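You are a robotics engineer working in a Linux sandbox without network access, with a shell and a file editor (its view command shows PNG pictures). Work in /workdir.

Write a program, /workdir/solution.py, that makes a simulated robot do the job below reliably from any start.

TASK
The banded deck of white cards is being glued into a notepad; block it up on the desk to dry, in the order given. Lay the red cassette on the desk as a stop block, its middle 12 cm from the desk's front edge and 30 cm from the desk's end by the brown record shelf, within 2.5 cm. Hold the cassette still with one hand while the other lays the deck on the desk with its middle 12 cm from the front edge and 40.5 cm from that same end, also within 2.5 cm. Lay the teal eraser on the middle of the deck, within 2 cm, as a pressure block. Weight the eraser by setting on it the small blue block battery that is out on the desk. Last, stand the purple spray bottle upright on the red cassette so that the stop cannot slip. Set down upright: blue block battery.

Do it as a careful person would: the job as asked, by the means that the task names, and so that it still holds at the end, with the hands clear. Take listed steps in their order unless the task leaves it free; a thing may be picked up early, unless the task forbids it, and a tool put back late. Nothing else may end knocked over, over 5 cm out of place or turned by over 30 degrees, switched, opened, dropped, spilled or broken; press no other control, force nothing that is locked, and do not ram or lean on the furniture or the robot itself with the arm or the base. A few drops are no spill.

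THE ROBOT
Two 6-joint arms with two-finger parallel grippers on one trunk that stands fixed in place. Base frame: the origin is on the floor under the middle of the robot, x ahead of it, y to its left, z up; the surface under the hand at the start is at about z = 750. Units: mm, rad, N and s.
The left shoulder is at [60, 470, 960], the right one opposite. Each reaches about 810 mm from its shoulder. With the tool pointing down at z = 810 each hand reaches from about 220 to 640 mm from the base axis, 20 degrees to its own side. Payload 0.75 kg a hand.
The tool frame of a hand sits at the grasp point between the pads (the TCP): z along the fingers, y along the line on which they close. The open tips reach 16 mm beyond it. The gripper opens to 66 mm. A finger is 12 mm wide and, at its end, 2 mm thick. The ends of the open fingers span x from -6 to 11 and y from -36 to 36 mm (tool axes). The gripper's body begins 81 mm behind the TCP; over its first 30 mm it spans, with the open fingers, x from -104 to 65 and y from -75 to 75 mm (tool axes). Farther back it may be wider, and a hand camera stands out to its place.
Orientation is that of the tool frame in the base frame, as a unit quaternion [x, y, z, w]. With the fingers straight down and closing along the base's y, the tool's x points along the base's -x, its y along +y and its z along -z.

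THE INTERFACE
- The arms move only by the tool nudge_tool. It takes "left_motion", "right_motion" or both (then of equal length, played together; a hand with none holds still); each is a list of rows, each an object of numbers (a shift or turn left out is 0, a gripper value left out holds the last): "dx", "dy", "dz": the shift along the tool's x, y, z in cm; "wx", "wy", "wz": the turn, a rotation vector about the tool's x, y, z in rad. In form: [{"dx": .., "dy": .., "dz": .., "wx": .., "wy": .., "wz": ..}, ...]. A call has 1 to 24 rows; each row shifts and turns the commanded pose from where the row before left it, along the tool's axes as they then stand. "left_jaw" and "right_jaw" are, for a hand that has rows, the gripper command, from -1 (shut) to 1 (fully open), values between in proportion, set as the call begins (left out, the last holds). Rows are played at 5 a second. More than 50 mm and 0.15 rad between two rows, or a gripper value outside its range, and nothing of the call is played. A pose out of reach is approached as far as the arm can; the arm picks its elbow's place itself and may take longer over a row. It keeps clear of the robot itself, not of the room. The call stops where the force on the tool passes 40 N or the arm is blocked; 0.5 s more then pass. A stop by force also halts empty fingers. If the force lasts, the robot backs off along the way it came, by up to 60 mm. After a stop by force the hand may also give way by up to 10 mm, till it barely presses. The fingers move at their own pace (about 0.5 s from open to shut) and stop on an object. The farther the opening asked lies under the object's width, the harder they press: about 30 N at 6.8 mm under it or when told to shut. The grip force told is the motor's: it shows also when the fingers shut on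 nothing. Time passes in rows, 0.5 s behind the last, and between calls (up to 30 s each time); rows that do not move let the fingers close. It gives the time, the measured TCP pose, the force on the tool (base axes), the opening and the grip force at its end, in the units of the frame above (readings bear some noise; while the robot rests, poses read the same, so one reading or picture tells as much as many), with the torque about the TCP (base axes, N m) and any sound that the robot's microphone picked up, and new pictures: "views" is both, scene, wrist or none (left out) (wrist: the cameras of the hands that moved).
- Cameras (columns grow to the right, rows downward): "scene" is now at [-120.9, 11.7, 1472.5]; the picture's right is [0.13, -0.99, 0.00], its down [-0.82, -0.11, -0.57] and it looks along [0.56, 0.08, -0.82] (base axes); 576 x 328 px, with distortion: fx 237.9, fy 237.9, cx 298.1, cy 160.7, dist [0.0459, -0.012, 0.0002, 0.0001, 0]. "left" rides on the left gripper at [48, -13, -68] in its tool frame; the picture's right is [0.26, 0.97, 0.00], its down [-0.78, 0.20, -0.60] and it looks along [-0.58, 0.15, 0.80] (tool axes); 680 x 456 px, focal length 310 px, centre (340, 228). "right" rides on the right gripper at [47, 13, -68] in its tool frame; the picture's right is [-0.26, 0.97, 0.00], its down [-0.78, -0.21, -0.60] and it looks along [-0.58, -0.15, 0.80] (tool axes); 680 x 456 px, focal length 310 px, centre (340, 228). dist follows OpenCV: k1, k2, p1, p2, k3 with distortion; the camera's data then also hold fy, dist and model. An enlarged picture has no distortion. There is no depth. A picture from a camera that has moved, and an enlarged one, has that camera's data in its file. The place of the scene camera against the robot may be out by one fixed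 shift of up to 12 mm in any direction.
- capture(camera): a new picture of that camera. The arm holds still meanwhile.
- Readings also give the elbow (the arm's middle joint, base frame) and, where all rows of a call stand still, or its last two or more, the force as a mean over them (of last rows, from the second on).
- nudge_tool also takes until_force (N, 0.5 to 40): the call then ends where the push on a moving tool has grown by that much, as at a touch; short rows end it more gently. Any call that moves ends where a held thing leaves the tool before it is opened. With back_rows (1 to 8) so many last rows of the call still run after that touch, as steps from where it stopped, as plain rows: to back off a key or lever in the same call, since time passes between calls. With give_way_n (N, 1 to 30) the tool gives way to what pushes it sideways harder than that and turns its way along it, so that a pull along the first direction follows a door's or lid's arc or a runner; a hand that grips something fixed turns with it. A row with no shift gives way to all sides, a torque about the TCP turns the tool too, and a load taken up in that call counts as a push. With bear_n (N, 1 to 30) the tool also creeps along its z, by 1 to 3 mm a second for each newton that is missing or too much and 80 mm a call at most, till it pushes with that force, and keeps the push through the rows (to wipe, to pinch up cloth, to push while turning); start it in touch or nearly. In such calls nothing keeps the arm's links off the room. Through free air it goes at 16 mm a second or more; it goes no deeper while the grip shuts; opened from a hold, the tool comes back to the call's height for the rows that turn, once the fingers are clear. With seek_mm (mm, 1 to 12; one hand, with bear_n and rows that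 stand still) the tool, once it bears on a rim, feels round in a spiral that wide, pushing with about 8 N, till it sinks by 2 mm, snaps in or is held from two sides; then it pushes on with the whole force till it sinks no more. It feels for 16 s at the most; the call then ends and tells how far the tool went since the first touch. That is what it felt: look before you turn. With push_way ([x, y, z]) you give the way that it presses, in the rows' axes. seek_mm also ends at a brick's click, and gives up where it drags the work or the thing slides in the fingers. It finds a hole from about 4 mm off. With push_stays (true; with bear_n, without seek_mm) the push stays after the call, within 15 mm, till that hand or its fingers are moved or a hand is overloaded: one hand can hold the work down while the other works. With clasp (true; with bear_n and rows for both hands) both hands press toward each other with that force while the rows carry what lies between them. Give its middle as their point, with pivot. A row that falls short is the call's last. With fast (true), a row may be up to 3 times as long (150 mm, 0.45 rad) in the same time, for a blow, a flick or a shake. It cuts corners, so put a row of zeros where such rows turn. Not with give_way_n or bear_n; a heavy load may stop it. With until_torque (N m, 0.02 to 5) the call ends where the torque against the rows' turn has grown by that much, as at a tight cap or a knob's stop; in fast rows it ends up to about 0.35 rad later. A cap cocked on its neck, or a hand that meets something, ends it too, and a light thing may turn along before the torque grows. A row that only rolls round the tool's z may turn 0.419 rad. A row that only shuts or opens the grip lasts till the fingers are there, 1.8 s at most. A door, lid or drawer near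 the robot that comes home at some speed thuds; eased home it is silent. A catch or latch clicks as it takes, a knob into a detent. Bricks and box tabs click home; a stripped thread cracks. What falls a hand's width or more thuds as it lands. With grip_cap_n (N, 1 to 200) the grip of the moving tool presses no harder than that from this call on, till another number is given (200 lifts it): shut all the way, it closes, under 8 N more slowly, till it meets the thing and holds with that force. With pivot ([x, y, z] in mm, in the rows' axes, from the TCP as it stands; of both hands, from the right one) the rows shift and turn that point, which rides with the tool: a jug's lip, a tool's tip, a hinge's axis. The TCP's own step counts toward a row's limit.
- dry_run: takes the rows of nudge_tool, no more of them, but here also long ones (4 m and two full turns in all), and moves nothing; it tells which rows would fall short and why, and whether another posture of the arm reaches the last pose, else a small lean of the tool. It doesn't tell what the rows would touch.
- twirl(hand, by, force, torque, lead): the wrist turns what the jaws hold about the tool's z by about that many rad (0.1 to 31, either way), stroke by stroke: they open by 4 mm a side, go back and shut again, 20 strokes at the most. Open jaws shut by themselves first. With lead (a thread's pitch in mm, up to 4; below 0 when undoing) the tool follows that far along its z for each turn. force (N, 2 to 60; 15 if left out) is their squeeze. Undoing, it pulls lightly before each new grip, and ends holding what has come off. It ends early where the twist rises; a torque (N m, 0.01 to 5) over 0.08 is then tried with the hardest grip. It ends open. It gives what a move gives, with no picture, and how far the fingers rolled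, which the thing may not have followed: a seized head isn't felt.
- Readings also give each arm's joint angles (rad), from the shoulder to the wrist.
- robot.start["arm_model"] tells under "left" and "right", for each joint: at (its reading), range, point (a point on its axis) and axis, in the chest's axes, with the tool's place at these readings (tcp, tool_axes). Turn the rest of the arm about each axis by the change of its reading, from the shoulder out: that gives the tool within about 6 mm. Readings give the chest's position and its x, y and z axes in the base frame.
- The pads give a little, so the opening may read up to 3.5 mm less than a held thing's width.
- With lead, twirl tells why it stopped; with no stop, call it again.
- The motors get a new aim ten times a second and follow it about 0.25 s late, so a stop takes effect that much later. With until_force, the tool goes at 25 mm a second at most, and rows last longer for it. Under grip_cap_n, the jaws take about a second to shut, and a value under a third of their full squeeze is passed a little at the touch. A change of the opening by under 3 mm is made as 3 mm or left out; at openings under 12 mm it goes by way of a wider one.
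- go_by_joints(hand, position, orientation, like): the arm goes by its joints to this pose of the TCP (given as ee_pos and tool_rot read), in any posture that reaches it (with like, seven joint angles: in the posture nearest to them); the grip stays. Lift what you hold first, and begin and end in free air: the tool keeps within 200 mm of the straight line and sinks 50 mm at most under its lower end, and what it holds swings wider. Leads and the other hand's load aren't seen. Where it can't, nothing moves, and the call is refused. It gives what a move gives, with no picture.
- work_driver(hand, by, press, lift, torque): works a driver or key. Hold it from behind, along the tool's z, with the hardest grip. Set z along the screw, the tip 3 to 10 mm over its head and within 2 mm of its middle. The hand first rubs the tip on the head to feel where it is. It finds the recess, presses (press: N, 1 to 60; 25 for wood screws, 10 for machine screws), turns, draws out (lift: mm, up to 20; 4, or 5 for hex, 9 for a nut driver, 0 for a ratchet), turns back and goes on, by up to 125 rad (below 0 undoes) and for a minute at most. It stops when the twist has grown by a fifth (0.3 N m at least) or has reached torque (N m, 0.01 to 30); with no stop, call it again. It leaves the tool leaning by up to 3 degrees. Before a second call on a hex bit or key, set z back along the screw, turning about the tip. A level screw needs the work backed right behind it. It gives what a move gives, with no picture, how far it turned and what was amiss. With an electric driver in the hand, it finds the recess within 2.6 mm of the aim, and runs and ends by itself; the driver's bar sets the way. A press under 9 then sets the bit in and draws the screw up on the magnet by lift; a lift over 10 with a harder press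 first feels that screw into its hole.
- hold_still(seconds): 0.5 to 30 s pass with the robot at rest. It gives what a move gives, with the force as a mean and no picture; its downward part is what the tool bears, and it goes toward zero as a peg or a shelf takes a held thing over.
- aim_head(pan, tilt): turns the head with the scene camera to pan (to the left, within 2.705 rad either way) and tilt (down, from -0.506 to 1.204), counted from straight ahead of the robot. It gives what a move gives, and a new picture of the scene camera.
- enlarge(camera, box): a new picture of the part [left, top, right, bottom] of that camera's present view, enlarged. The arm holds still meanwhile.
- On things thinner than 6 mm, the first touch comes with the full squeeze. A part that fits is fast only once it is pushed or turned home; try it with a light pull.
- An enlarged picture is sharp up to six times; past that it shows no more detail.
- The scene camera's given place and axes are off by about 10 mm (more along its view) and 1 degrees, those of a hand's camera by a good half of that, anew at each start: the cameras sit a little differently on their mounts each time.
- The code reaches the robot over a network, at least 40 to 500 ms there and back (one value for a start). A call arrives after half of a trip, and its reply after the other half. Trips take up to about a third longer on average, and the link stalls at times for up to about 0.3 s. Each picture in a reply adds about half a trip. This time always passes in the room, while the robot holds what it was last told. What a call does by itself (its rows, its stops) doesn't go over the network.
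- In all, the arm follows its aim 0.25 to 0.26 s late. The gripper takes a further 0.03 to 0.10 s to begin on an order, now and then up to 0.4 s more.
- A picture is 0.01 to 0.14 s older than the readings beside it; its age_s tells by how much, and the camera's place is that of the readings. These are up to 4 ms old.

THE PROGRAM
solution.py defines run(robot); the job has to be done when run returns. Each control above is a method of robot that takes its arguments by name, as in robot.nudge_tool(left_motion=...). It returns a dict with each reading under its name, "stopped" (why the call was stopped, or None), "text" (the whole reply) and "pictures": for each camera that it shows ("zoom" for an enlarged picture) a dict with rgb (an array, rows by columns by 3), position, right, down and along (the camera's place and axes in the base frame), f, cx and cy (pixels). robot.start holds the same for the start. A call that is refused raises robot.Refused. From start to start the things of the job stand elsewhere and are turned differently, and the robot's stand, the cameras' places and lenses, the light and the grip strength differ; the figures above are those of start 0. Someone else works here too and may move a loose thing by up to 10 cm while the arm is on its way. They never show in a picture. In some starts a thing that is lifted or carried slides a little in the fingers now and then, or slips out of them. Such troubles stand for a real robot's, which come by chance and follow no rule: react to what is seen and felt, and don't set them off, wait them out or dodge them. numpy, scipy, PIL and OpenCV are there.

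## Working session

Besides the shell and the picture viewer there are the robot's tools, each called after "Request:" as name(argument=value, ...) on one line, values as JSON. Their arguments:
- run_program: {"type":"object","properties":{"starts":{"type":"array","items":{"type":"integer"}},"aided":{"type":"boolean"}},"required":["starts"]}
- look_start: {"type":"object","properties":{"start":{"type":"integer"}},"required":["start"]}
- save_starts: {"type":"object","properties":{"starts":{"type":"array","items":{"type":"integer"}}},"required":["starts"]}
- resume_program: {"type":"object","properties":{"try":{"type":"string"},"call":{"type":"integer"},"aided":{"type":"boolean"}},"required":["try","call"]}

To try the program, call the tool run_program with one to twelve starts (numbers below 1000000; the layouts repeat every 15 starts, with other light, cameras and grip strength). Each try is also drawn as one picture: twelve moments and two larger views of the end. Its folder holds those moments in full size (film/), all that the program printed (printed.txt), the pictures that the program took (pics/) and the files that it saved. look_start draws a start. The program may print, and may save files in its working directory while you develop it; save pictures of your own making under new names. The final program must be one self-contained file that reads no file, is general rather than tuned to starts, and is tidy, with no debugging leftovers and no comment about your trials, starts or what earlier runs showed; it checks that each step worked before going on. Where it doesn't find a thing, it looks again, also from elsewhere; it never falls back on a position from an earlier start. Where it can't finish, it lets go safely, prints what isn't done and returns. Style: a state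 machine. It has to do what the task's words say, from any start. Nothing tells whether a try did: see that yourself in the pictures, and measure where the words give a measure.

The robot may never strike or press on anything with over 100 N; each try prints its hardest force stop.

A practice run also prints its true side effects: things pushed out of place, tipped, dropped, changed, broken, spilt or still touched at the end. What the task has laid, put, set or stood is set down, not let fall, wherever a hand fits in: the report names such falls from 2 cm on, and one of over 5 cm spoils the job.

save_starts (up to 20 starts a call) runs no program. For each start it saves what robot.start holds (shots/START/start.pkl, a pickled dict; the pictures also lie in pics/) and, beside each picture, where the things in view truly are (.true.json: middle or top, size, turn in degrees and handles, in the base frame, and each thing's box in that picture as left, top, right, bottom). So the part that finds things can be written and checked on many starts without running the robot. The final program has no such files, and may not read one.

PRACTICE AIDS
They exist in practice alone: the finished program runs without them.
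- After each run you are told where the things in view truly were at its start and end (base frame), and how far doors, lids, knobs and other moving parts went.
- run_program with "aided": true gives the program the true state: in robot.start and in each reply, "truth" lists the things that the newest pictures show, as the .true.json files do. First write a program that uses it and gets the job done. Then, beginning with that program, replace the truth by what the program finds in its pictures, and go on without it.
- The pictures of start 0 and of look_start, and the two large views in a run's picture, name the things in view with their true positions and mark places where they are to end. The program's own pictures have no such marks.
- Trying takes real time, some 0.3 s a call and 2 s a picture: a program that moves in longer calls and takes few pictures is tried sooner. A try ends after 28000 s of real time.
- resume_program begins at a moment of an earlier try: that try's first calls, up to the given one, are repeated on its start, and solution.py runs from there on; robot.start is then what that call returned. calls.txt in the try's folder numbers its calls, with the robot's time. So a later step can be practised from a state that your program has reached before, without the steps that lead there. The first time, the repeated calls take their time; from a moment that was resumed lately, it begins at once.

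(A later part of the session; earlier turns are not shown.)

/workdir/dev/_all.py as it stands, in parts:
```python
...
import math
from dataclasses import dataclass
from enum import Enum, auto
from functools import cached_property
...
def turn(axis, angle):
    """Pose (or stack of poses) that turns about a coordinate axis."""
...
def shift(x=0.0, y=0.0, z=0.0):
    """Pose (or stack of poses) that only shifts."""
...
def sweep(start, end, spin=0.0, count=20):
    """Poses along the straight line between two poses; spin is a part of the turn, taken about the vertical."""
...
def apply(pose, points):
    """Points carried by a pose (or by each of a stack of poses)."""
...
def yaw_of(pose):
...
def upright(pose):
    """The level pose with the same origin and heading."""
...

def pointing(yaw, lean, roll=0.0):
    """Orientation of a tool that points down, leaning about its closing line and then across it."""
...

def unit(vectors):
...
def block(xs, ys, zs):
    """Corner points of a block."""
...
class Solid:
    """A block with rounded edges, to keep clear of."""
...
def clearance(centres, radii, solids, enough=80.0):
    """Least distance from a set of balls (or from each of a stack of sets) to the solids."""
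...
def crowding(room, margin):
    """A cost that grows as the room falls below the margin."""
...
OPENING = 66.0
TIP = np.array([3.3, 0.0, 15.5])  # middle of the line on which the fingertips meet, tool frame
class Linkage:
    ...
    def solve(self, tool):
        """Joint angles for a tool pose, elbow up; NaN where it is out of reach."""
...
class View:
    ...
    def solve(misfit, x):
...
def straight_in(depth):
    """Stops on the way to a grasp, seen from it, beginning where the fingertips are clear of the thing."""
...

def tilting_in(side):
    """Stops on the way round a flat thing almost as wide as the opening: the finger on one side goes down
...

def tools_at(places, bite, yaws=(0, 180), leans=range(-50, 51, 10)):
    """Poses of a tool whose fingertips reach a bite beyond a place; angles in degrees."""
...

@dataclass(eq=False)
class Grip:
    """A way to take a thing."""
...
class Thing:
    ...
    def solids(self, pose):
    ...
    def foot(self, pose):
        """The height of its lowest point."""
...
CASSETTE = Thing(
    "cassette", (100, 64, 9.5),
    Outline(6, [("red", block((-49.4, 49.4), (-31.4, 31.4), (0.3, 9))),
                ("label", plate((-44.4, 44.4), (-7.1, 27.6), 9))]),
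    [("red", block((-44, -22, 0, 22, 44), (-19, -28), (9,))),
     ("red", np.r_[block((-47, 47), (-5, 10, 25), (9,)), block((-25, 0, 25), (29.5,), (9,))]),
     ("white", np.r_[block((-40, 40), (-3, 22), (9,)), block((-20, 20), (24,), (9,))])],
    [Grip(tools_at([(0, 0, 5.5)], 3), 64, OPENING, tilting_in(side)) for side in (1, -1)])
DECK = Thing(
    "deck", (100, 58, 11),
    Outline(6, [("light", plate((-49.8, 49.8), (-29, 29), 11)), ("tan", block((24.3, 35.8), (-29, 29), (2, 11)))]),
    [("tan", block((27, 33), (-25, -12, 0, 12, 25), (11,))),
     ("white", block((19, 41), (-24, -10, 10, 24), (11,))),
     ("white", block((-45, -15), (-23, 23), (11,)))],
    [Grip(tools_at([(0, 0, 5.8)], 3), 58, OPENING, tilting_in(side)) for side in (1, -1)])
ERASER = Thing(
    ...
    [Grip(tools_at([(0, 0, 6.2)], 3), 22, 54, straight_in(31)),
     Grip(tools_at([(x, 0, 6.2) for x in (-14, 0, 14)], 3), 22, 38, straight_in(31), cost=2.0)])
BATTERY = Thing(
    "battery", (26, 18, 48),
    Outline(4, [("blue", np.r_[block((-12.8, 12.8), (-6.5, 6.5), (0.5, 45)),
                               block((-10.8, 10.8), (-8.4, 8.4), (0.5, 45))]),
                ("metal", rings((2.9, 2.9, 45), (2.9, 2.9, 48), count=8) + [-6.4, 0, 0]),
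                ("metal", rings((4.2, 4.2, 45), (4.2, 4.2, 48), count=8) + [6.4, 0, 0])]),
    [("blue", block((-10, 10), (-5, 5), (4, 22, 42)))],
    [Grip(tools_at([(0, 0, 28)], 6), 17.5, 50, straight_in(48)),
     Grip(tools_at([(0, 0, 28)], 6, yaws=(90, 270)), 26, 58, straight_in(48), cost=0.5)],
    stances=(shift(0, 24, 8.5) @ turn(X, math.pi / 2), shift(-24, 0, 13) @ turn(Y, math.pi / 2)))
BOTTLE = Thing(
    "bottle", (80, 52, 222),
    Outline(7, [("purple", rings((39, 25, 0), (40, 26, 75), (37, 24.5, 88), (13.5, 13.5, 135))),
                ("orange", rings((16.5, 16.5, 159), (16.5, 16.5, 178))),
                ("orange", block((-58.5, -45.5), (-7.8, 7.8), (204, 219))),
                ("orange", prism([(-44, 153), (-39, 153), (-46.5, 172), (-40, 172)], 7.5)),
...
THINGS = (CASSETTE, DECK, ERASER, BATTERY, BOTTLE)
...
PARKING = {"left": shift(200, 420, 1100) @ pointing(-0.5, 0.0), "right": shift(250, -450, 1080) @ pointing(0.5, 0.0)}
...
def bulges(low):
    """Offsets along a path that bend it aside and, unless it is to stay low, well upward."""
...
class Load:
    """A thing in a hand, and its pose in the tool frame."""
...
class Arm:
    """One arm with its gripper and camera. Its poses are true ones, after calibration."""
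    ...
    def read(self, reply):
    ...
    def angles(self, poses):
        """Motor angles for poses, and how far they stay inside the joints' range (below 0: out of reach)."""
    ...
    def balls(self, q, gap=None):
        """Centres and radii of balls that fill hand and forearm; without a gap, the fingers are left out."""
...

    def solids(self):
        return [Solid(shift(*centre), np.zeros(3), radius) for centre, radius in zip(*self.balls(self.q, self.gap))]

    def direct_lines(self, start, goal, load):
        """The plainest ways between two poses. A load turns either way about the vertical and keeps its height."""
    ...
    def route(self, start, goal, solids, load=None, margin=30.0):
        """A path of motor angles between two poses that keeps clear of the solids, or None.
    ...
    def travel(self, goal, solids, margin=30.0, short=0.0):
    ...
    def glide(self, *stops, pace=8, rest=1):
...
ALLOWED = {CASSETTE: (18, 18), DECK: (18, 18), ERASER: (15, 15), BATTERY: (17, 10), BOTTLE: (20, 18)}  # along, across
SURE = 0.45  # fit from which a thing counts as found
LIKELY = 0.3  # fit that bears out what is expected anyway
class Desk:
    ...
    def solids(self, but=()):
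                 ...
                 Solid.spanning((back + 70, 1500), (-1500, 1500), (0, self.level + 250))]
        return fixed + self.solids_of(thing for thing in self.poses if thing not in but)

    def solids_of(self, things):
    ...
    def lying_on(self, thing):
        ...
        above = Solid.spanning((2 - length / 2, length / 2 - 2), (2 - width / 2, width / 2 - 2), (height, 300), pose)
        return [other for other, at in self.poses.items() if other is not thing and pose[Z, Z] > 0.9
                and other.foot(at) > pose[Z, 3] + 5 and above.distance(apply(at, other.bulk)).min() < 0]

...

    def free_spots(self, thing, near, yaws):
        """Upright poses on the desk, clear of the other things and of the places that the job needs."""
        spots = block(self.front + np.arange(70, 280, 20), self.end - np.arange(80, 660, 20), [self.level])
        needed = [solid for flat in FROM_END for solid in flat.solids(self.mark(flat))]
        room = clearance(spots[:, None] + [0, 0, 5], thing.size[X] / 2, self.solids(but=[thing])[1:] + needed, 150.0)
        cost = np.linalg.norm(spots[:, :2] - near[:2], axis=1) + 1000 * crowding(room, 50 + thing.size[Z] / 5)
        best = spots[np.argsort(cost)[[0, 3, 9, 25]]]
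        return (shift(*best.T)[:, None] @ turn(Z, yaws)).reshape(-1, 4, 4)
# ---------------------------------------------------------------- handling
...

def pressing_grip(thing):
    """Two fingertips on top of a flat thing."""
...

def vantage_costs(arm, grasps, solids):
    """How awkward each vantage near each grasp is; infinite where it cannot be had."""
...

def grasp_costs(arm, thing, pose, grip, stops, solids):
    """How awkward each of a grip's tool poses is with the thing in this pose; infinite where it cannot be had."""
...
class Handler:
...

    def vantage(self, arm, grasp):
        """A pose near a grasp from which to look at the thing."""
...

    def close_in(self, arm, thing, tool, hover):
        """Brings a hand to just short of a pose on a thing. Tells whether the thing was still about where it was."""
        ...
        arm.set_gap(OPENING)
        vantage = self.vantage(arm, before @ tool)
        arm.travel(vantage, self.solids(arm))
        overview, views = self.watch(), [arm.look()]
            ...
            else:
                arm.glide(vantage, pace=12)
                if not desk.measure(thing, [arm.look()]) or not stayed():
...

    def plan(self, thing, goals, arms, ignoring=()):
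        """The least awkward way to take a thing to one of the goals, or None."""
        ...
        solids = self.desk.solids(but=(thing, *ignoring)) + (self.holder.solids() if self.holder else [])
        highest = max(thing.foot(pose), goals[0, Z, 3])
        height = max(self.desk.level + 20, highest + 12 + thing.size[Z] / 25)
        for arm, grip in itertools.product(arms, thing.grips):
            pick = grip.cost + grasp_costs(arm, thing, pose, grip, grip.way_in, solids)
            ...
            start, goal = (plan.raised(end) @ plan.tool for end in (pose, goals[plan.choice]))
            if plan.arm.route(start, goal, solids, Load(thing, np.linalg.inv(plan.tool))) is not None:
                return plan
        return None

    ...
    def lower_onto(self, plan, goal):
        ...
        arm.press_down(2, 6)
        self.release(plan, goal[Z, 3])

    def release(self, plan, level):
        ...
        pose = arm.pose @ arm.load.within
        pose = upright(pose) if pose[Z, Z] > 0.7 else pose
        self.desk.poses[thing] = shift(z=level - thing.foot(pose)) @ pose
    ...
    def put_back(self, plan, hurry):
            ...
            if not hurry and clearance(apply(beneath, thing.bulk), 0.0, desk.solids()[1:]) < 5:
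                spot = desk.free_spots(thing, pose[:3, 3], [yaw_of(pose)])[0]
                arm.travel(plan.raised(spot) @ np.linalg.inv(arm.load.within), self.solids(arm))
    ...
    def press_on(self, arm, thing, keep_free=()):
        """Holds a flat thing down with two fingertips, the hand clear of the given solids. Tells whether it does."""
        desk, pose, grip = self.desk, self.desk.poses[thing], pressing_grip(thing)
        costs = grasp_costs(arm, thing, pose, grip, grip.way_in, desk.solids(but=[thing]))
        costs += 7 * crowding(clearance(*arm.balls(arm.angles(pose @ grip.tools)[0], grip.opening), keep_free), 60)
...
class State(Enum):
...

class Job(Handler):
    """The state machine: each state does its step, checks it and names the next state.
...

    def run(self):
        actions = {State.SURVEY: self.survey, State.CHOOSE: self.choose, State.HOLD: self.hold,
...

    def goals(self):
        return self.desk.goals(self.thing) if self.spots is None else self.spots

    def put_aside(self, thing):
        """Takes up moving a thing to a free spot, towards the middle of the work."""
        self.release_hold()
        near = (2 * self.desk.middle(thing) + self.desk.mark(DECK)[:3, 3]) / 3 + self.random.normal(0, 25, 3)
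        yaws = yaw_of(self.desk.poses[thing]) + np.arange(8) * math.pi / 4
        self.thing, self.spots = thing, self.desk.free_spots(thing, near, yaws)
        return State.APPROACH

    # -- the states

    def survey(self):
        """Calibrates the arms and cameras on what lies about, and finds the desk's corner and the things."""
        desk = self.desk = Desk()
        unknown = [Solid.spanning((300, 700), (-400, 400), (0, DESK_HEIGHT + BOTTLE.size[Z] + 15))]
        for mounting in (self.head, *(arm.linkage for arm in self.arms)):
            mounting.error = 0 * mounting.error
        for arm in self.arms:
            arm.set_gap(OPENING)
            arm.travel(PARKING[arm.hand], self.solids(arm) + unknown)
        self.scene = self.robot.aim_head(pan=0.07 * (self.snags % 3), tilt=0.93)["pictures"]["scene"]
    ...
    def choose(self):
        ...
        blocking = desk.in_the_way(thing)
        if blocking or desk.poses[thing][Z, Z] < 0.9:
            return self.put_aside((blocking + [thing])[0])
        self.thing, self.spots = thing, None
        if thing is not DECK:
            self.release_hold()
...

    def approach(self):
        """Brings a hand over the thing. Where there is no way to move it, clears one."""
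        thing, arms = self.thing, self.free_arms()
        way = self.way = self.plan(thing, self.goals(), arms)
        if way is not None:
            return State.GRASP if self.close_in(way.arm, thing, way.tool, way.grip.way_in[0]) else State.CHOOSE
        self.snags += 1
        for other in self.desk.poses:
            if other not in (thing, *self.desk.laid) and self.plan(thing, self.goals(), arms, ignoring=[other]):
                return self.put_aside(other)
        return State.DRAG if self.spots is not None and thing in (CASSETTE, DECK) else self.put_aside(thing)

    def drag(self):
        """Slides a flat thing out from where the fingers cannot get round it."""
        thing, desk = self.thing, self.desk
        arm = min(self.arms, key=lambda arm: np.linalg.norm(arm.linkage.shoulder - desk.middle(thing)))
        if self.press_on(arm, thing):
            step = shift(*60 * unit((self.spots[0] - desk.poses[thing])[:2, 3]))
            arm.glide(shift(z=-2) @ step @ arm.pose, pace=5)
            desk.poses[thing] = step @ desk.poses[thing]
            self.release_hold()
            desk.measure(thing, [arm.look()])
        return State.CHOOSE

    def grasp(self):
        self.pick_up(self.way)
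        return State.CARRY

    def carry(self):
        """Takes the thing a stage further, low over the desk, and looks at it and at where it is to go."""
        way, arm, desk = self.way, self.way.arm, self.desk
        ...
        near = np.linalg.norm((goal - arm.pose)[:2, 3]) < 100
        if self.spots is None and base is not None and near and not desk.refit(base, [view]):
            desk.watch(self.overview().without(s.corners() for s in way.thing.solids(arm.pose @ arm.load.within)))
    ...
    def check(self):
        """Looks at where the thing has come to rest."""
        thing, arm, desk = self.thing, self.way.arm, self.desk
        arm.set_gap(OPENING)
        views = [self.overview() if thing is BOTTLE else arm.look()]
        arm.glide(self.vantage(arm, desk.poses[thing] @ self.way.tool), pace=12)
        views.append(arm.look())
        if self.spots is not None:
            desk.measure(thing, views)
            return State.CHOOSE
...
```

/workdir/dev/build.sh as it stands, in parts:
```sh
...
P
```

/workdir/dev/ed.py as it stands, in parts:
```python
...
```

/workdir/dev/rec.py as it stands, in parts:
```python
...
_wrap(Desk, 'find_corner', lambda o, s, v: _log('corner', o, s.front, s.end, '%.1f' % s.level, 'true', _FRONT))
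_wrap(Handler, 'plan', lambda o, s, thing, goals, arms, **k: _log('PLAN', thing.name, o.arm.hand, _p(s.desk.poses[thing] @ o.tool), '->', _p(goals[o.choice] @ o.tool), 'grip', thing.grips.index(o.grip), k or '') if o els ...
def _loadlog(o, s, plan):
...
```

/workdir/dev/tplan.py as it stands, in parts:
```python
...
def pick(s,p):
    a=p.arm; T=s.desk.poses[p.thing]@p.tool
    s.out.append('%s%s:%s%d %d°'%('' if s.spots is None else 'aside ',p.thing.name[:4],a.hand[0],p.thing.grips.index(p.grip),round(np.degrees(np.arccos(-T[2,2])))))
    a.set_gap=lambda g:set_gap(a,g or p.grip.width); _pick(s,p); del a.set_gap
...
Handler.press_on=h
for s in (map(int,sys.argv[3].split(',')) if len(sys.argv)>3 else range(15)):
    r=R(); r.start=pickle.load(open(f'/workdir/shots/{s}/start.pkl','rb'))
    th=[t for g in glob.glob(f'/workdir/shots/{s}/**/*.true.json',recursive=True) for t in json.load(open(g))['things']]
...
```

```bash
cd /workdir && python3 - <<'P'
exec(open('/workdir/dev/ed.py').read())
span('30','def tilting_in(side):','def tools_at','''def tilting_in(side, width):
    """Stops on the way round a flat thing almost as wide as the opening: the finger on one side goes down
    beside it and nudges it along while the other swings down."""
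    pivot, slack = TIP + [0, side * OPENING / 2, 0], (OPENING - width) / 2
    outward, angle, back = np.array([(0, 0, 30), (8 - slack, 0.23, 12), (8 - slack, 0.23, 0), (-6, 0.23, 0),
                                     (1.5 * slack - 12, 0, 0)]).T
    return shift(y=side * outward) @ shift(*pivot) @ turn(X, side * angle) @ shift(*-pivot) @ shift(z=-back)


''')
sub('30','''@dataclass(eq=False)
class Thing:''','''def wide_grips(tools, width, cost=0.0):
    return [Grip(tools, width, OPENING, tilting_in(side, width), cost) for side in (1, -1)]


@dataclass(eq=False)
class Thing:''')
sub('30',"[Grip(tools_at([(0, 0, 5.5)], 3), 64, OPENING, tilting_in(side)) for side in (1, -1)])","wide_grips(tools_at([(0, 0, 5.5)], 3), 64))")
sub('30',"[Grip(tools_at([(0, 0, 5.8)], 3), 58, OPENING, tilting_in(side)) for side in (1, -1)])","wide_grips(tools_at([(0, 0, 5.8)], 3), 58))")
sub('30',"22, 38, straight_in(31), cost=2.0)])","22, 38, straight_in(31), cost=2.0),\n     *wide_grips(tools_at([(0, 0, 6.2)], 3, yaws=(90, 270)), 61, cost=4.0)])")
sub('50',"needed, 150.0)\n","needed, 200.0)\n")
sub('50',"1000 * crowding(room, 50 + thing.size[Z] / 5)","1500 * crowding(room, 50 + thing.size[Z] / 2)")
span('70','    def put_aside(','    # -- the states','''    def put_aside(self, thing, inward=0.0):
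        """Takes up moving a thing to a free spot: nearby, or some share of the way to the middle of the work."""
        self.release_hold()
        here = self.desk.middle(thing)
        near = here + inward * (self.desk.mark(DECK)[:3, 3] - here) + self.random.normal(0, 20, 3)
        yaws = yaw_of(self.desk.poses[thing]) + np.arange(8) * math.pi / 4
        self.thing, self.spots = thing, self.desk.free_spots(thing, near, yaws)
        return State.APPROACH

''')
sub('70','else self.put_aside(thing)\n','else self.put_aside(thing, 0.5)\n')
P
dev/build.sh dev && (python3 dev/tplan.py 1 1; python3 dev/tplan.py 1 2;  python3 dev/tplan.py 1 3;python3 dev/tplan.py 1 6;python3 dev/tplan.py 1 7;python3 dev/tplan.py 1 8) > /tmp/a.txt & (python3 dev/tplan.py 1 4;python3 dev/tplan.py 1 5; python3 dev/tplan.py 2 1;python3 dev/tplan.py 2 2;python3 dev/tplan.py 1 9;python3 dev/tplan.py 1 10) > /tmp/b.txt; wait; cat /tmp/a.txt /tmp/b.txt | grep -E 'aside.*aside|DRAG|not done|:.*".*:|bott:.1|eras:.[123]'; cat /tmp/a.txt /tmp/b.txt | wc -l;  cat /tmp/a.txt /tmp/b.txt | grep -c aside
```

```text
1761 lines
11 battery(526 65 y-68) cass:l0 10° | hold 20° | deck:r0 0° | eras:r0 0° | aside bott:l0 10° | aside bott:l0 0° | aside bott:l0 0° | aside bott:l0 0° | aside bott:l0 10° | aside bott:l0 10° | aside bott:l0 0° | aside bott:l0 0° | "not done: battery, bottle" 5s
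6 deck(242 -141 y-88) cass:l0 10° | hold 20° | DRAG 0° | hold 30° | deck:r0 0° | eras:r0 0° | batt:r0 20° | bott:l0 10° | "done" 3s
10 eraser(559 -96 y-63) cass:l1 10° | hold 20° | deck:r0 0° | eras:r3 20° | batt:r0 30° | bott:l0 10° | "done" 2s
180
14
```

```bash
cd /workdir && python3 dev/tplan.py 3 1 > /tmp/a.txt & cd /workdir; python3 dev/tplan.py 4 1 > /tmp/b.txt; wait; cat /tmp/a.txt /tmp/b.txt | sed -E 's/(cass|deck|eras):[lr][0-9] [0-9]+° \| //g; s/hold [0-9]+° \| //'
```

```text
0 bottle(442 107 y168) batt:r0 20° | aside bott:l1 15° | bott:l0 0° | "done" 1s
1 bottle(634 200 y113) aside bott:l1 15° | batt:l0 40° | bott:l0 20° | "done" 1s
2 bottle(543 -35 y15) aside bott:l1 15° | batt:r0 20° | bott:l0 30° | "done" 2s
3 bottle(485 269 y81) batt:l0 20° | aside bott:l1 15° | bott:l0 10° | "done" 1s
4 bottle(578 372 y146) batt:l1 20° | aside bott:l1 15° | bott:l0 0° | "done" 1s
5 bottle(480 111 y-13) batt:l0 10° | aside bott:l1 15° | bott:l0 0° | "done" 2s
6 bottle(511 267 y-11) batt:r0 20° | aside bott:l1 15° | bott:l0 10° | "done" 1s
7 bottle(555 385 y179) batt:l0 20° | aside bott:l1 15° | bott:l0 10° | "done" 1s
8 bottle(546 -7 y-153) batt:r1 30° | aside bott:l1 15° | bott:l0 40° | "done" 1s
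9 bottle(536 55 y-177) batt:r1 10° | aside bott:l1 15° | bott:l0 20° | "done" 2s
10 bottle(462 181 y48) "not done: cassette, deck, eraser, battery, bottle" 1s
11 bottle(345 247 y56) batt:l0 30° | aside bott:l1 15° | bott:l0 20° | "done" 1s
12 bottle(505 91 y8) batt:r0 30° | aside bott:l1 15° | bott:l0 10° | "done" 1s
13 bottle(464 244 y75) batt:l0 10° | aside bott:l1 15° | bott:l0 0° | "done" 1s
14 bottle(485 155 y46) batt:l0 20° | aside bott:l1 15° | bott:l0 0° | "done" 1s
0 battery(370 -7 y19) aside batt:r1 40° | batt:r1 20° | bott:l0 0° | "done" 2s
1 battery(463 118 y26) "not done: cassette, deck, eraser, battery, bottle" 1s
2 battery(614 -43 y-49) aside batt:r1 40° | batt:r0 20° | bott:l0 30° | "done" 2s
3 battery(474 138 y-147) aside batt:l0 40° | batt:l0 20° | bott:l0 10° | "done" 2s
4 battery(487 124 y-8) "not done: battery, bottle" 1s
5 battery(556 1 y134) "not done: battery, bottle" 2s
6 battery(431 82 y-65) aside batt:l1 40° | batt:r0 20° | bott:l0 10° | "done" 2s
7 battery(428 56 y42) "not done: cassette, deck, eraser, battery, bottle" 1s
8 battery(604 -24 y-43) aside batt:r1 40° | batt:r0 20° | bott:l0 20° | "done" 2s
9 battery(532 -98 y-110) aside batt:r0 40° | batt:r0 10° | bott:l0 20° | "done" 2s
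10 battery(420 20 y-62) aside batt:r0 40° | batt:r0 30° | bott:l0 10° | "done" 2s
11 battery(485 -61 y-162) aside batt:r0 40° | batt:r0 20° | bott:l0 20° | "done" 2s
12 battery(446 44 y-118) "not done: battery, bottle" 2s
13 battery(385 -48 y108) aside batt:l0 50° | batt:l0 20° | bott:l0 0° | "done" 2s
14 battery(482 -49 y-91) aside batt:r0 40° | batt:r0 10° | bott:l0 0° | "done" 2s
```

```bash
cd /workdir && python3 - <<'P'
exec(open('/workdir/dev/ed.py').read())
span('70','    def put_aside(','    # -- the states','''    def put_aside(self, thing, stuck=False):
        """Takes up standing a thing on a free spot nearby.

        One that is stuck for want of reach goes towards the middle instead; if it lies, only with its top turned
        to the robot.
        """
        self.release_hold()
        desk, pose = self.desk, self.desk.poses[thing]
        near = desk.middle(thing) + self.random.normal(0, 20, 3)
        attitudes = turn(Z, yaw_of(pose) + np.arange(8) * math.pi / 4)
        if stuck:
            near = (near + desk.mark(DECK)[:3, 3]) / 2
        if stuck and pose[Z, Z] < 0.9:
            turns = turn(Z, np.array([0.8, 1.0, 1.2]) * math.pi - math.atan2(pose[Y, Z], pose[X, Z]))
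            attitudes = turns @ shift(*-desk.middle(thing)[:2], -thing.foot(pose)) @ pose
        self.thing, self.spots = thing, desk.free_spots(thing, near, attitudes)
        return State.APPROACH

''')
sub('70','else self.put_aside(thing, 0.5)\n','else self.put_aside(thing, True)\n')
sub('50','''    def free_spots(self, thing, near, yaws):
        """Upright poses on the desk''','''    def free_spots(self, thing, near, attitudes):
        """Poses on the desk''')
sub('50','@ turn(Z, yaws)).reshape','@ attitudes).reshape')
sub('60','[yaw_of(pose)])[0]','turn(Z, yaw_of(pose)))[0]')
sub('60','max(thing.foot(pose), goals[0, Z, 3])','max(thing.foot(pose), thing.foot(goals[0]))')
sub('60','self.release(plan, goal[Z, 3])','self.release(plan, plan.thing.foot(goal))')
sub('30',"""    [Grip(tools_at([(0, 0, 28)], 6), 17.5, 50, straight_in(48)),
     Grip(tools_at([(0, 0, 28)], 6, yaws=(90, 270)), 26, 58, straight_in(48), cost=0.5)],""","""    [Grip(tools_at([(0, 0, 28)], 5, (0, 180), range(-90, 91, 10)), 17.5, 50, straight_in(48)),
     Grip(tools_at([(0, 0, 28)], 5, (90, 270), range(-90, 91, 10)), 26, 58, straight_in(48), cost=0.5)],""")
sub('/workdir/dev/tplan.py',"""s.out.append('%s%s:%s%d %d°'%(""","""s.out.append(('(%d %d)'%tuple(s.desk.poses[p.thing][:2,3]) if s.spots is not None else '')+'%s%s:%s%d %d°'%(""")
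sub('/workdir/dev/tplan.py',"    r=R(); r.start","    rng=np.random.default_rng([int(sys.argv[2]),s]); r=R(); r.start")
P
dev/build.sh dev; (for k in 1 2 3; do python3 dev/tplan.py 4 $k | sed "s/^/4,$k: /"; done; python3 dev/tplan.py 3 1 | sed "s/^/3,1: /") > /tmp/a.txt & (for k in 1 2 3 4 5 6 7 8; do python3 dev/tplan.py 1 $k | sed "s/^/1,$k: /"; done)  > /tmp/b.txt; wait; cat /tmp/a.txt /tmp/b.txt | sed -E 's/(cass|deck|eras):[lr][0-9] [0-9]+° \| //g; s/hold [0-9]+° \| //' | grep -E 'aside.*aside|not done|:.*".*:'
```

```text
1770 lines
4,1: 1 battery(523 147 y-109) (563 216)aside bott:l0 20° | (523 147)aside batt:l0 10° | (554 100)aside batt:l0 40° | batt:l0 30° | bott:l0 10° | "done" 3s
4,1: 3 battery(515 76 y53) "not done: battery, bottle" 1s
4,1: 5 battery(402 70 y87) (432 196)aside bott:l0 0° | (460 259)aside bott:l0 0° | (459 260)aside bott:l0 0° | (460 259)aside bott:l0 0° | (459 260)aside bott:l0 0° | (402 70)aside batt:l0 40° | batt:l0 10° | bott:l0 0° | "done" 10s
4,1: 6 battery(466 69 y60) (436 186)aside bott:l0 10° | (466 69)aside batt:l0 40° | batt:l0 20° | bott:l0 10° | "done" 3s
4,1: 9 battery(420 -132 y108) (420 -132)aside batt:r1 0° | (499 -134)aside batt:r1 40° | batt:r0 10° | bott:l0 20° | "done" 2s
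4,1: 12 battery(438 -52 y87) (438 -52)aside batt:r1 0° | (499 -75)aside batt:r1 50° | batt:r0 10° | bott:l0 40° | "done" 2s
4,1: 13 battery(465 17 y36) "not done: battery, bottle" 2s
4,2: 0 battery(448 33 y110) "not done: battery, bottle" 2s
4,2: 1 battery(651 -8 y164) "not done: battery, bottle" 1s
4,2: 2 battery(546 -132 y47) "not done: battery, bottle" 2s
4,2: 3 battery(454 106 y151) (439 220)aside bott:l0 0° | (419 250)aside bott:l0 0° | (419 250)aside bott:l0 0° | (454 106)aside batt:l0 50° | batt:l0 20° | bott:l0 10° | "done" 6s
4,2: 5 battery(529 -28 y-136) (529 -28)aside batt:r0 30° | (499 -5)aside batt:r0 30° | batt:r0 20° | bott:l0 0° | "done" 3s
4,2: 6 battery(452 -46 y46) "not done: battery, bottle" 1s
4,2: 7 battery(548 65 y-49) "not done: battery, bottle" 1s
4,2: 10 battery(535 -64 y-170) "not done: battery, bottle" 2s
4,2: 11 battery(491 95 y-64) "not done: battery, bottle" 1s
4,2: 14 battery(510 17 y100) "not done: battery, bottle" 1s
4,3: 1 battery(531 134 y-21) "not done: battery, bottle" 1s
4,3: 3 battery(533 72 y-174) (439 220)aside bott:l0 10° | (380 250)aside bott:l0 0° | (380 269)aside bott:l0 0° | (400 270)aside bott:l0 10° | (440 270)aside bott:l0 0° | (440 270)aside bott:l0 10° | (440 270)aside bott:l0 10° | (460 230)aside bott:l0 10° | "not done: battery, bottle" 10s
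4,3: 5 battery(528 80 y157) "not done: battery, bottle" 2s
4,3: 6 battery(455 7 y30) "not done: battery, bottle" 1s
4,3: 8 battery(436 30 y56) "not done: battery, bottle" 2s
4,3: 9 battery(523 -56 y-25) "not done: battery, bottle" 2s
4,3: 10 battery(492 -53 y-22) "not done: battery, bottle" 2s
4,3: 12 battery(412 -47 y38) (498 104)aside bott:l0 40° | (412 -47)aside batt:r0 0° | (504 -50)aside batt:r0 40° | batt:r0 20° | bott:l0 10° | "done" 5s
4,3: 13 battery(456 111 y56) (456 111)aside batt:l1 0° | (489 104)aside batt:l1 40° | batt:l0 10° | bott:l0 0° | "done" 3s
3,1: 10 bottle(586 313 y-6) batt:r0 30° | "not done: bottle" 1s
1,6: 7 battery(569 109 y49) "APPROACH: no free way for the left hand" | "APPROACH: no free way for the left hand" | "APPROACH: no free way for the left hand" | "APPROACH: no free way for the left hand" | "APPROACH: no free way for the left hand" | "APPROACH: no free way for the left hand" | "APPROACH: no 3s
```

```bash
cd /workdir && cat > /tmp/d.py <<'E'
import sys
sys.argv=['x','1','6','7']
src=open('/workdir/dev/tplan.py').read().replace("for s in (map","""
_t=Arm.travel
def tr(a,goal,solids,*x,**k):
    try: _t(a,goal,solids,*x,**k)
    except Setback:
        q,sp=a.angles(np.array([a.pose,goal])); print0('fail',a.pose[:3,3].round(),goal[:3,3].round(),q.round(2),sp.round(2),clearance(*a.balls(q,66),solids).round())
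        lines=a.direct_lines(a.pose,goal,None); poses=(shift(*np.moveaxis(bulges(False),-1,0))[:,None]@lines).reshape(-1,50,4,4)
        paths,lee=a.angles(poses); room=clearance(*a.balls(paths,66),solids); ok=lee.min(1)>-.04
        print0(ok.sum(), np.sort(room.min(1)[ok])[-5:].round(), room[0].round())
        raise SystemExit
Arm.travel=tr
for s in (map""")
exec(src)
E
python3 /tmp/d.py
cat > /tmp/e.py <<'E'
import sys
sys.argv=['x',sys.argv[1],sys.argv[2],sys.argv[3]]
src=open('/workdir/dev/tplan.py').read().replace("for s in (map","""
_p=Handler.plan
def pl(s,thing,goals,arms,ignoring=()):
    o=_p(s,thing,goals,arms,ignoring)
    if not ignoring and (o is None or s.spots is not None):
        pose=s.desk.poses[thing]; solids=s.desk.solids(but=[thing])
        print0(thing.name,o is not None,s.desk.middle(thing).round(),pose[:3,2].round(1),goals[::len(goals)//4 or 1,:3,3].round().tolist(),[(a.hand[0],i,int((grasp_costs(a,thing,pose,g,g.way_in,solids)<np.inf).sum()),int(sum((grasp_costs(a,thing,G,g,g.way_in[[0,-1]],solids)<np.inf).sum() for G in goals))) for a in arms for i,g in enumerate(thing.grips)])
    return o
Handler.plan=pl
for s in (map""")
exec(src)
E
python3 /tmp/e.py 3 1 10 | head -3; python3 /tmp/e.py 4 3 3 | head -8
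```

```text
fail [ 200.  420. 1100.] [563. 114. 844.] [[ 0.34 -0.68  2.02 -0.    1.8  -0.16]
 [ 0.61  0.99  0.69  0.02  1.28 -0.1 ]] [0.3  0.07] [80.  5.]
83 [-11. -10.  -9.  -8.  -1.] [ 80.  80.  80.  80.  80.  80.  80.  80.  80.  80.  80.  80.  80.  80.  80.  80.  80.  80.  80.  80.  80.  80.  80.  80.  80.  80.  80.  80.  80.  80.  77.  65.  54.  42.  30.  18.   7.  -5. -12.
 -19. -25. -23. -22. -23. -18. -13.  -9.  -4.   1.   5.]
bottle False [573. 203. 776.] [-0.1 -1.   0. ] [[510.0, 270.0, 750.0], [530.0, 270.0, 750.0], [550.0, 210.0, 750.0], [490.0, 230.0, 750.0]] [('l', 0, 0, 426), ('l', 1, 0, 391), ('r', 0, 0, 0), ('r', 1, 0, 0)]
bottle False [573. 203. 776.] [-0.1 -1.   0. ] [[600.0, 205.0, 776.0], [560.0, 205.0, 776.0], [480.0, 205.0, 776.0], [580.0, -355.0, 776.0]] [('l', 0, 0, 0), ('l', 1, 0, 86), ('r', 0, 0, 0), ('r', 1, 0, 33)]
bottle False [573. 203. 776.] [-0.1 -1.   0. ] [[600.0, 205.0, 776.0], [560.0, 205.0, 776.0], [480.0, 205.0, 776.0], [600.0, -355.0, 776.0]] [('l', 0, 0, 0), ('l', 1, 0, 86), ('r', 0, 0, 0), ('r', 1, 0, 33)]
battery False [531.  97. 758.] [-0.1  1.   0. ] [[520.0, 110.0, 750.0], [500.0, 110.0, 750.0], [480.0, 90.0, 750.0], [480.0, -10.0, 750.0]] [('l', 0, 0, 128), ('l', 1, 0, 128), ('r', 0, 0, 44), ('r', 1, 0, 44)]
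bottle True [439. 221. 861.] [0. 0. 1.] [[400.0, 270.0, 750.0], [360.0, 270.0, 750.0], [380.0, 250.0, 750.0], [320.0, 230.0, 750.0]] [('l', 0, 16, 614), ('l', 1, 6, 364), ('r', 0, 0, 0), ('r', 1, 0, 23)]
battery False [531.  97. 758.] [-0.1  1.   0. ] [[520.0, 110.0, 750.0], [520.0, 70.0, 750.0], [520.0, 50.0, 750.0], [480.0, 50.0, 750.0]] [('l', 0, 0, 180), ('l', 1, 2, 180), ('r', 0, 0, 18), ('r', 1, 0, 18)]
bottle True [380. 250. 861.] [0. 0. 1.] [[380.0, 270.0, 750.0], [420.0, 270.0, 750.0], [400.0, 250.0, 750.0], [480.0, 250.0, 750.0]] [('l', 0, 18, 598), ('l', 1, 8, 403), ('r', 0, 0, 0), ('r', 1, 0, 0)]
battery False [531.  97. 758.] [-0.1  1.   0. ] [[520.0, 90.0, 750.0], [500.0, 90.0, 750.0], [520.0, 30.0, 750.0], [480.0, 30.0, 750.0]] [('l', 0, 0, 184), ('l', 1, 3, 184), ('r', 0, 0, 44), ('r', 1, 0, 44)]
bottle True [380. 270. 861.] [0. 0. 1.] [[400.0, 270.0, 750.0], [360.0, 270.0, 750.0], [420.0, 250.0, 750.0], [320.0, 230.0, 750.0]] [('l', 0, 18, 612), ('l', 1, 8, 378), ('r', 0, 0, 0), ('r', 1, 0, 23)]
battery False [531.  97. 758.] [-0.1  1.   0. ] [[520.0, 110.0, 750.0], [500.0, 110.0, 750.0], [500.0, 150.0, 750.0], [520.0, 10.0, 750.0]] [('l', 0, 0, 242), ('l', 1, 2, 242), ('r', 0, 0, 14), ('r', 1, 0, 14)]
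bottle True [400. 270. 861.] [0. 0. 1.] [[420.0, 270.0, 750.0], [440.0, 270.0, 750.0], [440.0, 250.0, 750.0], [340.0, 230.0, 750.0]] [('l', 0, 18, 598), ('l', 1, 8, 402), ('r', 0, 0, 0), ('r', 1, 0, 17)]
```

```bash
cd /workdir && python3 - <<'P'
exec(open('/workdir/dev/ed.py').read())
span('60','def pressing_grip(','def vantage_costs','''def pressing_grip(thing, pose):
    """Two fingertips on top of a low thing, spread apart if it is broad."""
    points, broad = apply(pose, thing.bulk), thing in (CASSETTE, DECK)
    top = shift(*points[:, :2].mean(0), points[:, Z].max()) @ turn(Z, yaw_of(pose))
    tools = tools_at([(x, 0, 0) for x in ((-24, 0, 24) if broad else (0,))], 0, range(0, 360, 30))
    return Grip(np.linalg.solve(pose, top) @ tools, 0, 30 if broad else 6, straight_in(30))


''')
sub('60','''        desk, pose, grip = self.desk, self.desk.poses[thing], pressing_grip(thing)
''','''        desk, pose = self.desk, self.desk.poses[thing]
        grip = pressing_grip(thing, pose)
''')
sub('60','"""Holds a flat thing down','"""Holds a low thing down')
sub('60','''            if plan.arm.route(start, goal, solids, Load(thing, np.linalg.inv(plan.tool))) is not None:
                return plan
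''','''            arm, around = plan.arm, solids + thing.solids(pose)
            if (arm.route(start, goal, solids, Load(thing, np.linalg.inv(plan.tool))) is not None
                    and arm.route(PARKING[arm.hand], vantage(arm, pose @ plan.tool, around), around) is not None):
                return plan
''')
span('60','    def vantage(self','    def close_in','')
sub('60','''def grasp_costs(''','''def vantage(arm, grasp, solids):
    """A pose near a grasp from which to look at the thing."""
    return grasp @ VANTAGES[vantage_costs(arm, grasp, solids).argmin()]


def grasp_costs(''')
sub('60','''        vantage = self.vantage(arm, before @ tool)
        arm.travel(vantage, self.solids(arm))''','''        lookout = vantage(arm, before @ tool, self.solids(arm))
        arm.travel(lookout, self.solids(arm))''')
sub('60','arm.glide(vantage, pace=12)','arm.glide(lookout, pace=12)')
sub('70','self.vantage(arm, desk.poses[thing] @ self.way.tool)','vantage(arm, desk.poses[thing] @ self.way.tool, self.solids(arm))')
sub('40','''    def solids(self):
        return [Solid(shift(*centre), np.zeros(3), radius) for centre, radius in zip(*self.balls(self.q, self.gap))]
''','''    def solids(self, pose=None):
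        """Hand and forearm as they are, or as they would be in a pose."""
        balls = self.balls(self.q, self.gap) if pose is None else self.balls(self.angles(pose)[0], OPENING)
        return [Solid(shift(*centre), np.zeros(3), radius) for centre, radius in zip(*balls)]
''')
sub('50','''        return fixed + self.solids_of(thing for thing in self.poses if thing not in but)
''','''        return fixed + [replace(solid, radius=BERTH.get(thing, 0.0))
                        for thing in self.poses if thing not in but for solid in self.solids_of([thing])]
''')
sub('00','import dataclass\n','import dataclass, replace\n')
sub('50','SURE = 0.45','BERTH = {BATTERY: 4.0, BOTTLE: 10.0}  # more room for what tips easily\nSURE = 0.45')
sub('50','def free_spots(self, thing, near, attitudes):','def free_spots(self, thing, near, attitudes, keep_free=()):')
span('50','        room = clearance(spots[:, None]','        best = ','''        columns = spots[:, None] + block([0], [0], np.arange(5, thing.size[Z], 50))
        room = clearance(columns, thing.size[X] / 2, [*self.solids(but=[thing])[1:], *needed, *keep_free], 120.0)
        cost = np.linalg.norm(spots[:, :2] - near[:2], axis=1) + 1500 * crowding(room, 50 + thing.size[Z] / 4)
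''')
span('70','class Job(Handler):','    def run(self):','''@dataclass
class Errand:
    """A thing to be moved: to its place or, if spots are given, aside."""
    thing: Thing
    spots: np.ndarray = None
    stuck: bool = False  # no plainer way to move it was found


class Job(Handler):
    """The state machine: each state does its step, checks it and names the next state.

    The things are laid in the order of THINGS, each by APPROACH, GRASP, CARRY, SET_DOWN and CHECK. The same states
    put aside a thing that is in the way, and stand up one that has fallen over.
    """

    PATIENCE = 10  # setbacks in a row that are put up with
    MOST_STATES = 400

    def __init__(self, robot):
        super().__init__(robot)
        self.surveyed = False
        self.errand, self.way = None, None

''')
span('70','    def goals(self):','    # -- the states','''    def goals(self):
        return self.desk.goals(self.errand.thing) if self.errand.spots is None else self.errand.spots

    def put_aside(self, thing, keep_free=(), stuck=False):
        """Takes up standing a thing on a free spot nearby.

        One that is stuck for want of reach goes towards the middle instead; if it lies, only with its top turned
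        to the robot.
        """
        self.release_hold()
        desk, pose = self.desk, self.desk.poses[thing]
        near = desk.middle(thing) + self.random.normal(0, 20, 3)
        attitudes = turn(Z, yaw_of(pose) + np.arange(8) * math.pi / 4)
        if stuck:
            near = (near + desk.mark(DECK)[:3, 3]) / 2
        if stuck and is_lying(pose):
            turns = turn(Z, np.array([0.8, 1.0, 1.2]) * math.pi - math.atan2(pose[Y, Z], pose[X, Z]))
            attitudes = turns @ shift(*-desk.middle(thing)[:2], -thing.foot(pose)) @ pose
        self.errand = Errand(thing, desk.free_spots(thing, near, attitudes, keep_free), stuck)
        return State.APPROACH

''')
sub('10','def pointing(','''def is_lying(pose):
    return pose[Z, Z] < 0.7


def pointing(''')
sub('60',"pose = upright(pose) if pose[Z, Z] > 0.7 else pose","pose = pose if is_lying(pose) else upright(pose)")
sub('50',"and pose[Z, Z] > 0.9\n","and not is_lying(pose)\n")
sub('70','''        if blocking or desk.poses[thing][Z, Z] < 0.9:''','''        if blocking or is_lying(desk.poses[thing]):''')
sub('70','self.thing, self.spots = thing, None\n        if thing is not DECK','self.errand = Errand(thing)\n        if thing is not DECK')
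span('70','    def approach(self):','    def grasp(self):','''    def approach(self):
        """Brings a hand over the thing. Where there is no way to move it, clears one."""
        thing, desk = self.errand.thing, self.desk
        pose, goals = desk.poses[thing], self.goals()
        way = self.way = self.plan(thing, goals)
        if way is not None:
            return State.GRASP if self.close_in(way.arm, thing, way.tool, way.grip.way_in[0]) else State.CHOOSE
        self.snags += 1
        for other in desk.poses:
            way = None if other in (thing, *desk.laid) else self.plan(thing, goals, ignoring=[other])
            if way is not None:
                line = sweep(pose @ way.tool, goals[way.choice] @ way.tool, count=4)
                return self.put_aside(other, [solid for tool in line for solid in way.arm.solids(tool)])
        if self.errand.stuck and (thing.size[Z] < 15 or is_lying(pose)):
            return State.DRAG
        return self.put_aside(thing, stuck=True)

    def drag(self):
        """Slides a low thing out from where the fingers cannot get round it."""
        thing, desk = self.errand.thing, self.desk
        arm = min(self.arms, key=lambda arm: np.linalg.norm(arm.linkage.shoulder - desk.middle(thing)))
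        if self.press_on(arm, thing):
            step = shift(*60 * unit((desk.mark(DECK)[:3, 3] - desk.middle(thing))[:2] * [1, 0.1]))
            arm.glide(shift(z=-2) @ step @ arm.pose, pace=5)
            desk.poses[thing] = step @ desk.poses[thing]
            self.release_hold()
            desk.measure(thing, [arm.look()])
        return State.CHOOSE

''')
sub('60','def plan(self, thing, goals, arms, ignoring=()):','def plan(self, thing, goals, ignoring=()):')
sub('60','itertools.product(arms, thing.grips)','itertools.product(self.free_arms(), thing.grips)')
sub('70','if self.spots is None and base','if self.errand.spots is None and base')
sub('70','thing, arm, desk = self.thing, self.way.arm','thing, arm, desk = self.way.thing, self.way.arm')
sub('70','        if self.spots is not None:\n            desk.measure','        if self.errand.spots is not None:\n            desk.measure')
s=open('/workdir/dev/tplan.py').read().replace('s.spots','s.errand.spots'); open('/workdir/dev/tplan.py','w').write(s)
sub('/workdir/dev/rec.py','lambda o, s, thing, goals, arms, **k','lambda o, s, thing, goals, **k')
P
dev/build.sh dev; (for k in 1 2 3; do python3 dev/tplan.py 4 $k | sed "s/^/4,$k: /"; done; python3 dev/tplan.py 3 1 | sed "s/^/3,1: /") > /tmp/a.txt & (python3 dev/tplan.py 0 0; for k in 1 2 3 4 5 6 7 8; do python3 dev/tplan.py 1 $k | sed "s/^/1,$k: /"; done)  > /tmp/b.txt; wait; cat /tmp/a.txt /tmp/b.txt | sed -E 's/(cass|deck|eras):[lr][0-9] [0-9]+° \| //g; s/hold [0-9]+° \| //' | grep -E 'aside.*aside.*aside|not done|:.*".*:'; head -15 /tmp/b.txt; grep -c aside /tmp/b.txt
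```

```text
1796 lines
4,1: 1 battery(523 147 y-109) (563 216)aside bott:l0 20° | (523 147)aside batt:l0 10° | (554 100)aside batt:l0 40° | batt:l0 20° | bott:l0 10° | "done" 3s
4,1: 3 battery(515 76 y53) DRAG 30° | DRAG 20° | (370 -56)aside (370 -56)aside "not done: cassette, deck, eraser, battery, bottle" 8s
4,2: 0 battery(448 33 y110) DRAG 40° | (375 190)aside bott:l0 0° | (388 29)aside batt:l1 0° | (454 30)aside batt:l1 40° | batt:r0 20° | bott:l0 0° | "done" 5s
4,2: 1 battery(651 -8 y164) "DRAG: no way to hold the battery" | "DRAG: no way to hold the battery" | "DRAG: no way to hold the battery" | "not done: battery, bottle" 1s
4,2: 7 battery(548 65 y-49) DRAG 30° | DRAG 20° | (419 -7)aside DRAG 10° | (369 48)aside batt:r0 30° | (419 -7)aside hold 20° | batt:r0 10° | bott:l0 40° | "done" 9s
4,2: 10 battery(535 -64 y-170) DRAG 30° | DRAG 20° | (420 -56)aside (420 -56)aside (415 -66)aside batt:l1 40° | hold 20° | batt:l0 20° | bott:l0 10° | "done" 8s
4,3: 1 battery(531 134 y-21) DRAG 50° | DRAG 20° | (420 -6)aside "not done: cassette, deck, eraser, battery, bottle" 9s
4,3: 5 battery(528 80 y157) "DRAG: no way to hold the battery" | "DRAG: no way to hold the battery" | "DRAG: no way to hold the battery" | "not done: battery, bottle" 3s
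4,3: 8 battery(436 30 y56) DRAG 30° | (370 -106)aside (370 -107)aside "not done: cassette, deck, eraser, battery, bottle" 11s
4,3: 10 battery(492 -53 y-22) DRAG 30° | DRAG 0° | (420 -56)aside "not done: deck, eraser, battery, bottle" 9s
4,3: 12 battery(412 -47 y38) (498 104)aside bott:l0 40° | (412 -47)aside batt:r0 0° | (539 -124)aside batt:r0 40° | batt:r0 10° | bott:l0 10° | "done" 4s
0  cass:l0 20° | hold 40° | deck:r0 0° | eras:r0 0° | batt:r0 20° | bott:l0 0° | "done" 2s
1  cass:l0 0° | hold 20° | deck:r1 20° | eras:r0 20° | batt:l0 40° | bott:l0 20° | "done" 1s
2  (493 122)aside bott:l0 10° | cass:l0 20° | hold 20° | deck:r0 10° | eras:r0 0° | batt:r0 20° | bott:l0 20° | "done" 3s
3  cass:l1 0° | hold 50° | deck:r0 0° | eras:r0 0° | batt:l1 20° | bott:l0 10° | "done" 2s
4  cass:l1 20° | hold 20° | deck:r0 10° | eras:r0 10° | batt:l1 20° | bott:l0 0° | "done" 2s
5  cass:l1 30° | hold 40° | deck:r1 10° | eras:r0 10° | batt:l1 20° | bott:l0 0° | "done" 2s
6  cass:l0 0° | hold 20° | deck:r0 0° | eras:r0 0° | batt:r0 20° | bott:l0 10° | "done" 2s
7  cass:l0 20° | hold 20° | deck:r1 20° | eras:r0 20° | batt:l1 30° | bott:l0 40° | "done" 2s
8  cass:l1 10° | hold 30° | deck:r0 0° | eras:r0 0° | batt:r1 20° | bott:l0 20° | "done" 1s
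9  cass:l0 10° | hold 20° | deck:r0 0° | eras:r0 0° | batt:r1 10° | bott:l0 20° | "done" 2s
10  cass:l0 20° | hold 50° | deck:r1 10° | eras:r0 10° | batt:r0 30° | bott:l0 10° | "done" 2s
11  cass:l0 10° | hold 20° | deck:r0 0° | eras:r0 0° | batt:r1 30° | bott:l0 20° | "done" 1s
12  cass:l1 10° | hold 40° | deck:r0 0° | eras:r0 0° | batt:r0 40° | bott:l0 40° | "done" 1s
13  cass:l0 20° | hold 20° | deck:r0 0° | eras:r0 0° | batt:l0 10° | bott:l0 0° | "done" 2s
14  cass:l0 0° | hold 20° | deck:r0 0° | eras:r0 0° | batt:r1 20° | bott:l0 0° | "done" 2s
24Traceback (most recent call last):
  File "/workdir/dev/tplan.py", line 46, in <module>
    t0=time.time(); J.run(); print=print0
                    ~~~~~^^
  File "/workdir/dev/_all.py", line 1488, in run
    state = actions[state]()
  File "/workdir/dev/_all.py", line 1560, in choose
    self.seek(needed)
    ~~~~~~~~~^^^^^^^^
  File "/workdir/dev/_all.py", line 1282, in seek
    if thing is BOTTLE or thing not in desk.poses or not self.look_closely(thing):
                                                         ~~~~~~~~~~~~~~~~~^^^^^^^
  File "/workdir/dev/_all.py", line 1263, in look_closely
    views = self.look_round(arm, [(spot, 200 + thing.size[Z] / 2)], 3)
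  File "/workdir/dev/_all.py", line 1255, in look_round
    views += self.look_at(arm, spot, distance, [view.reading for view in views], margin)
                                                ^^^^^^^^^^^^
AttributeError: 'NoneType' object has no attribute 'reading'
```

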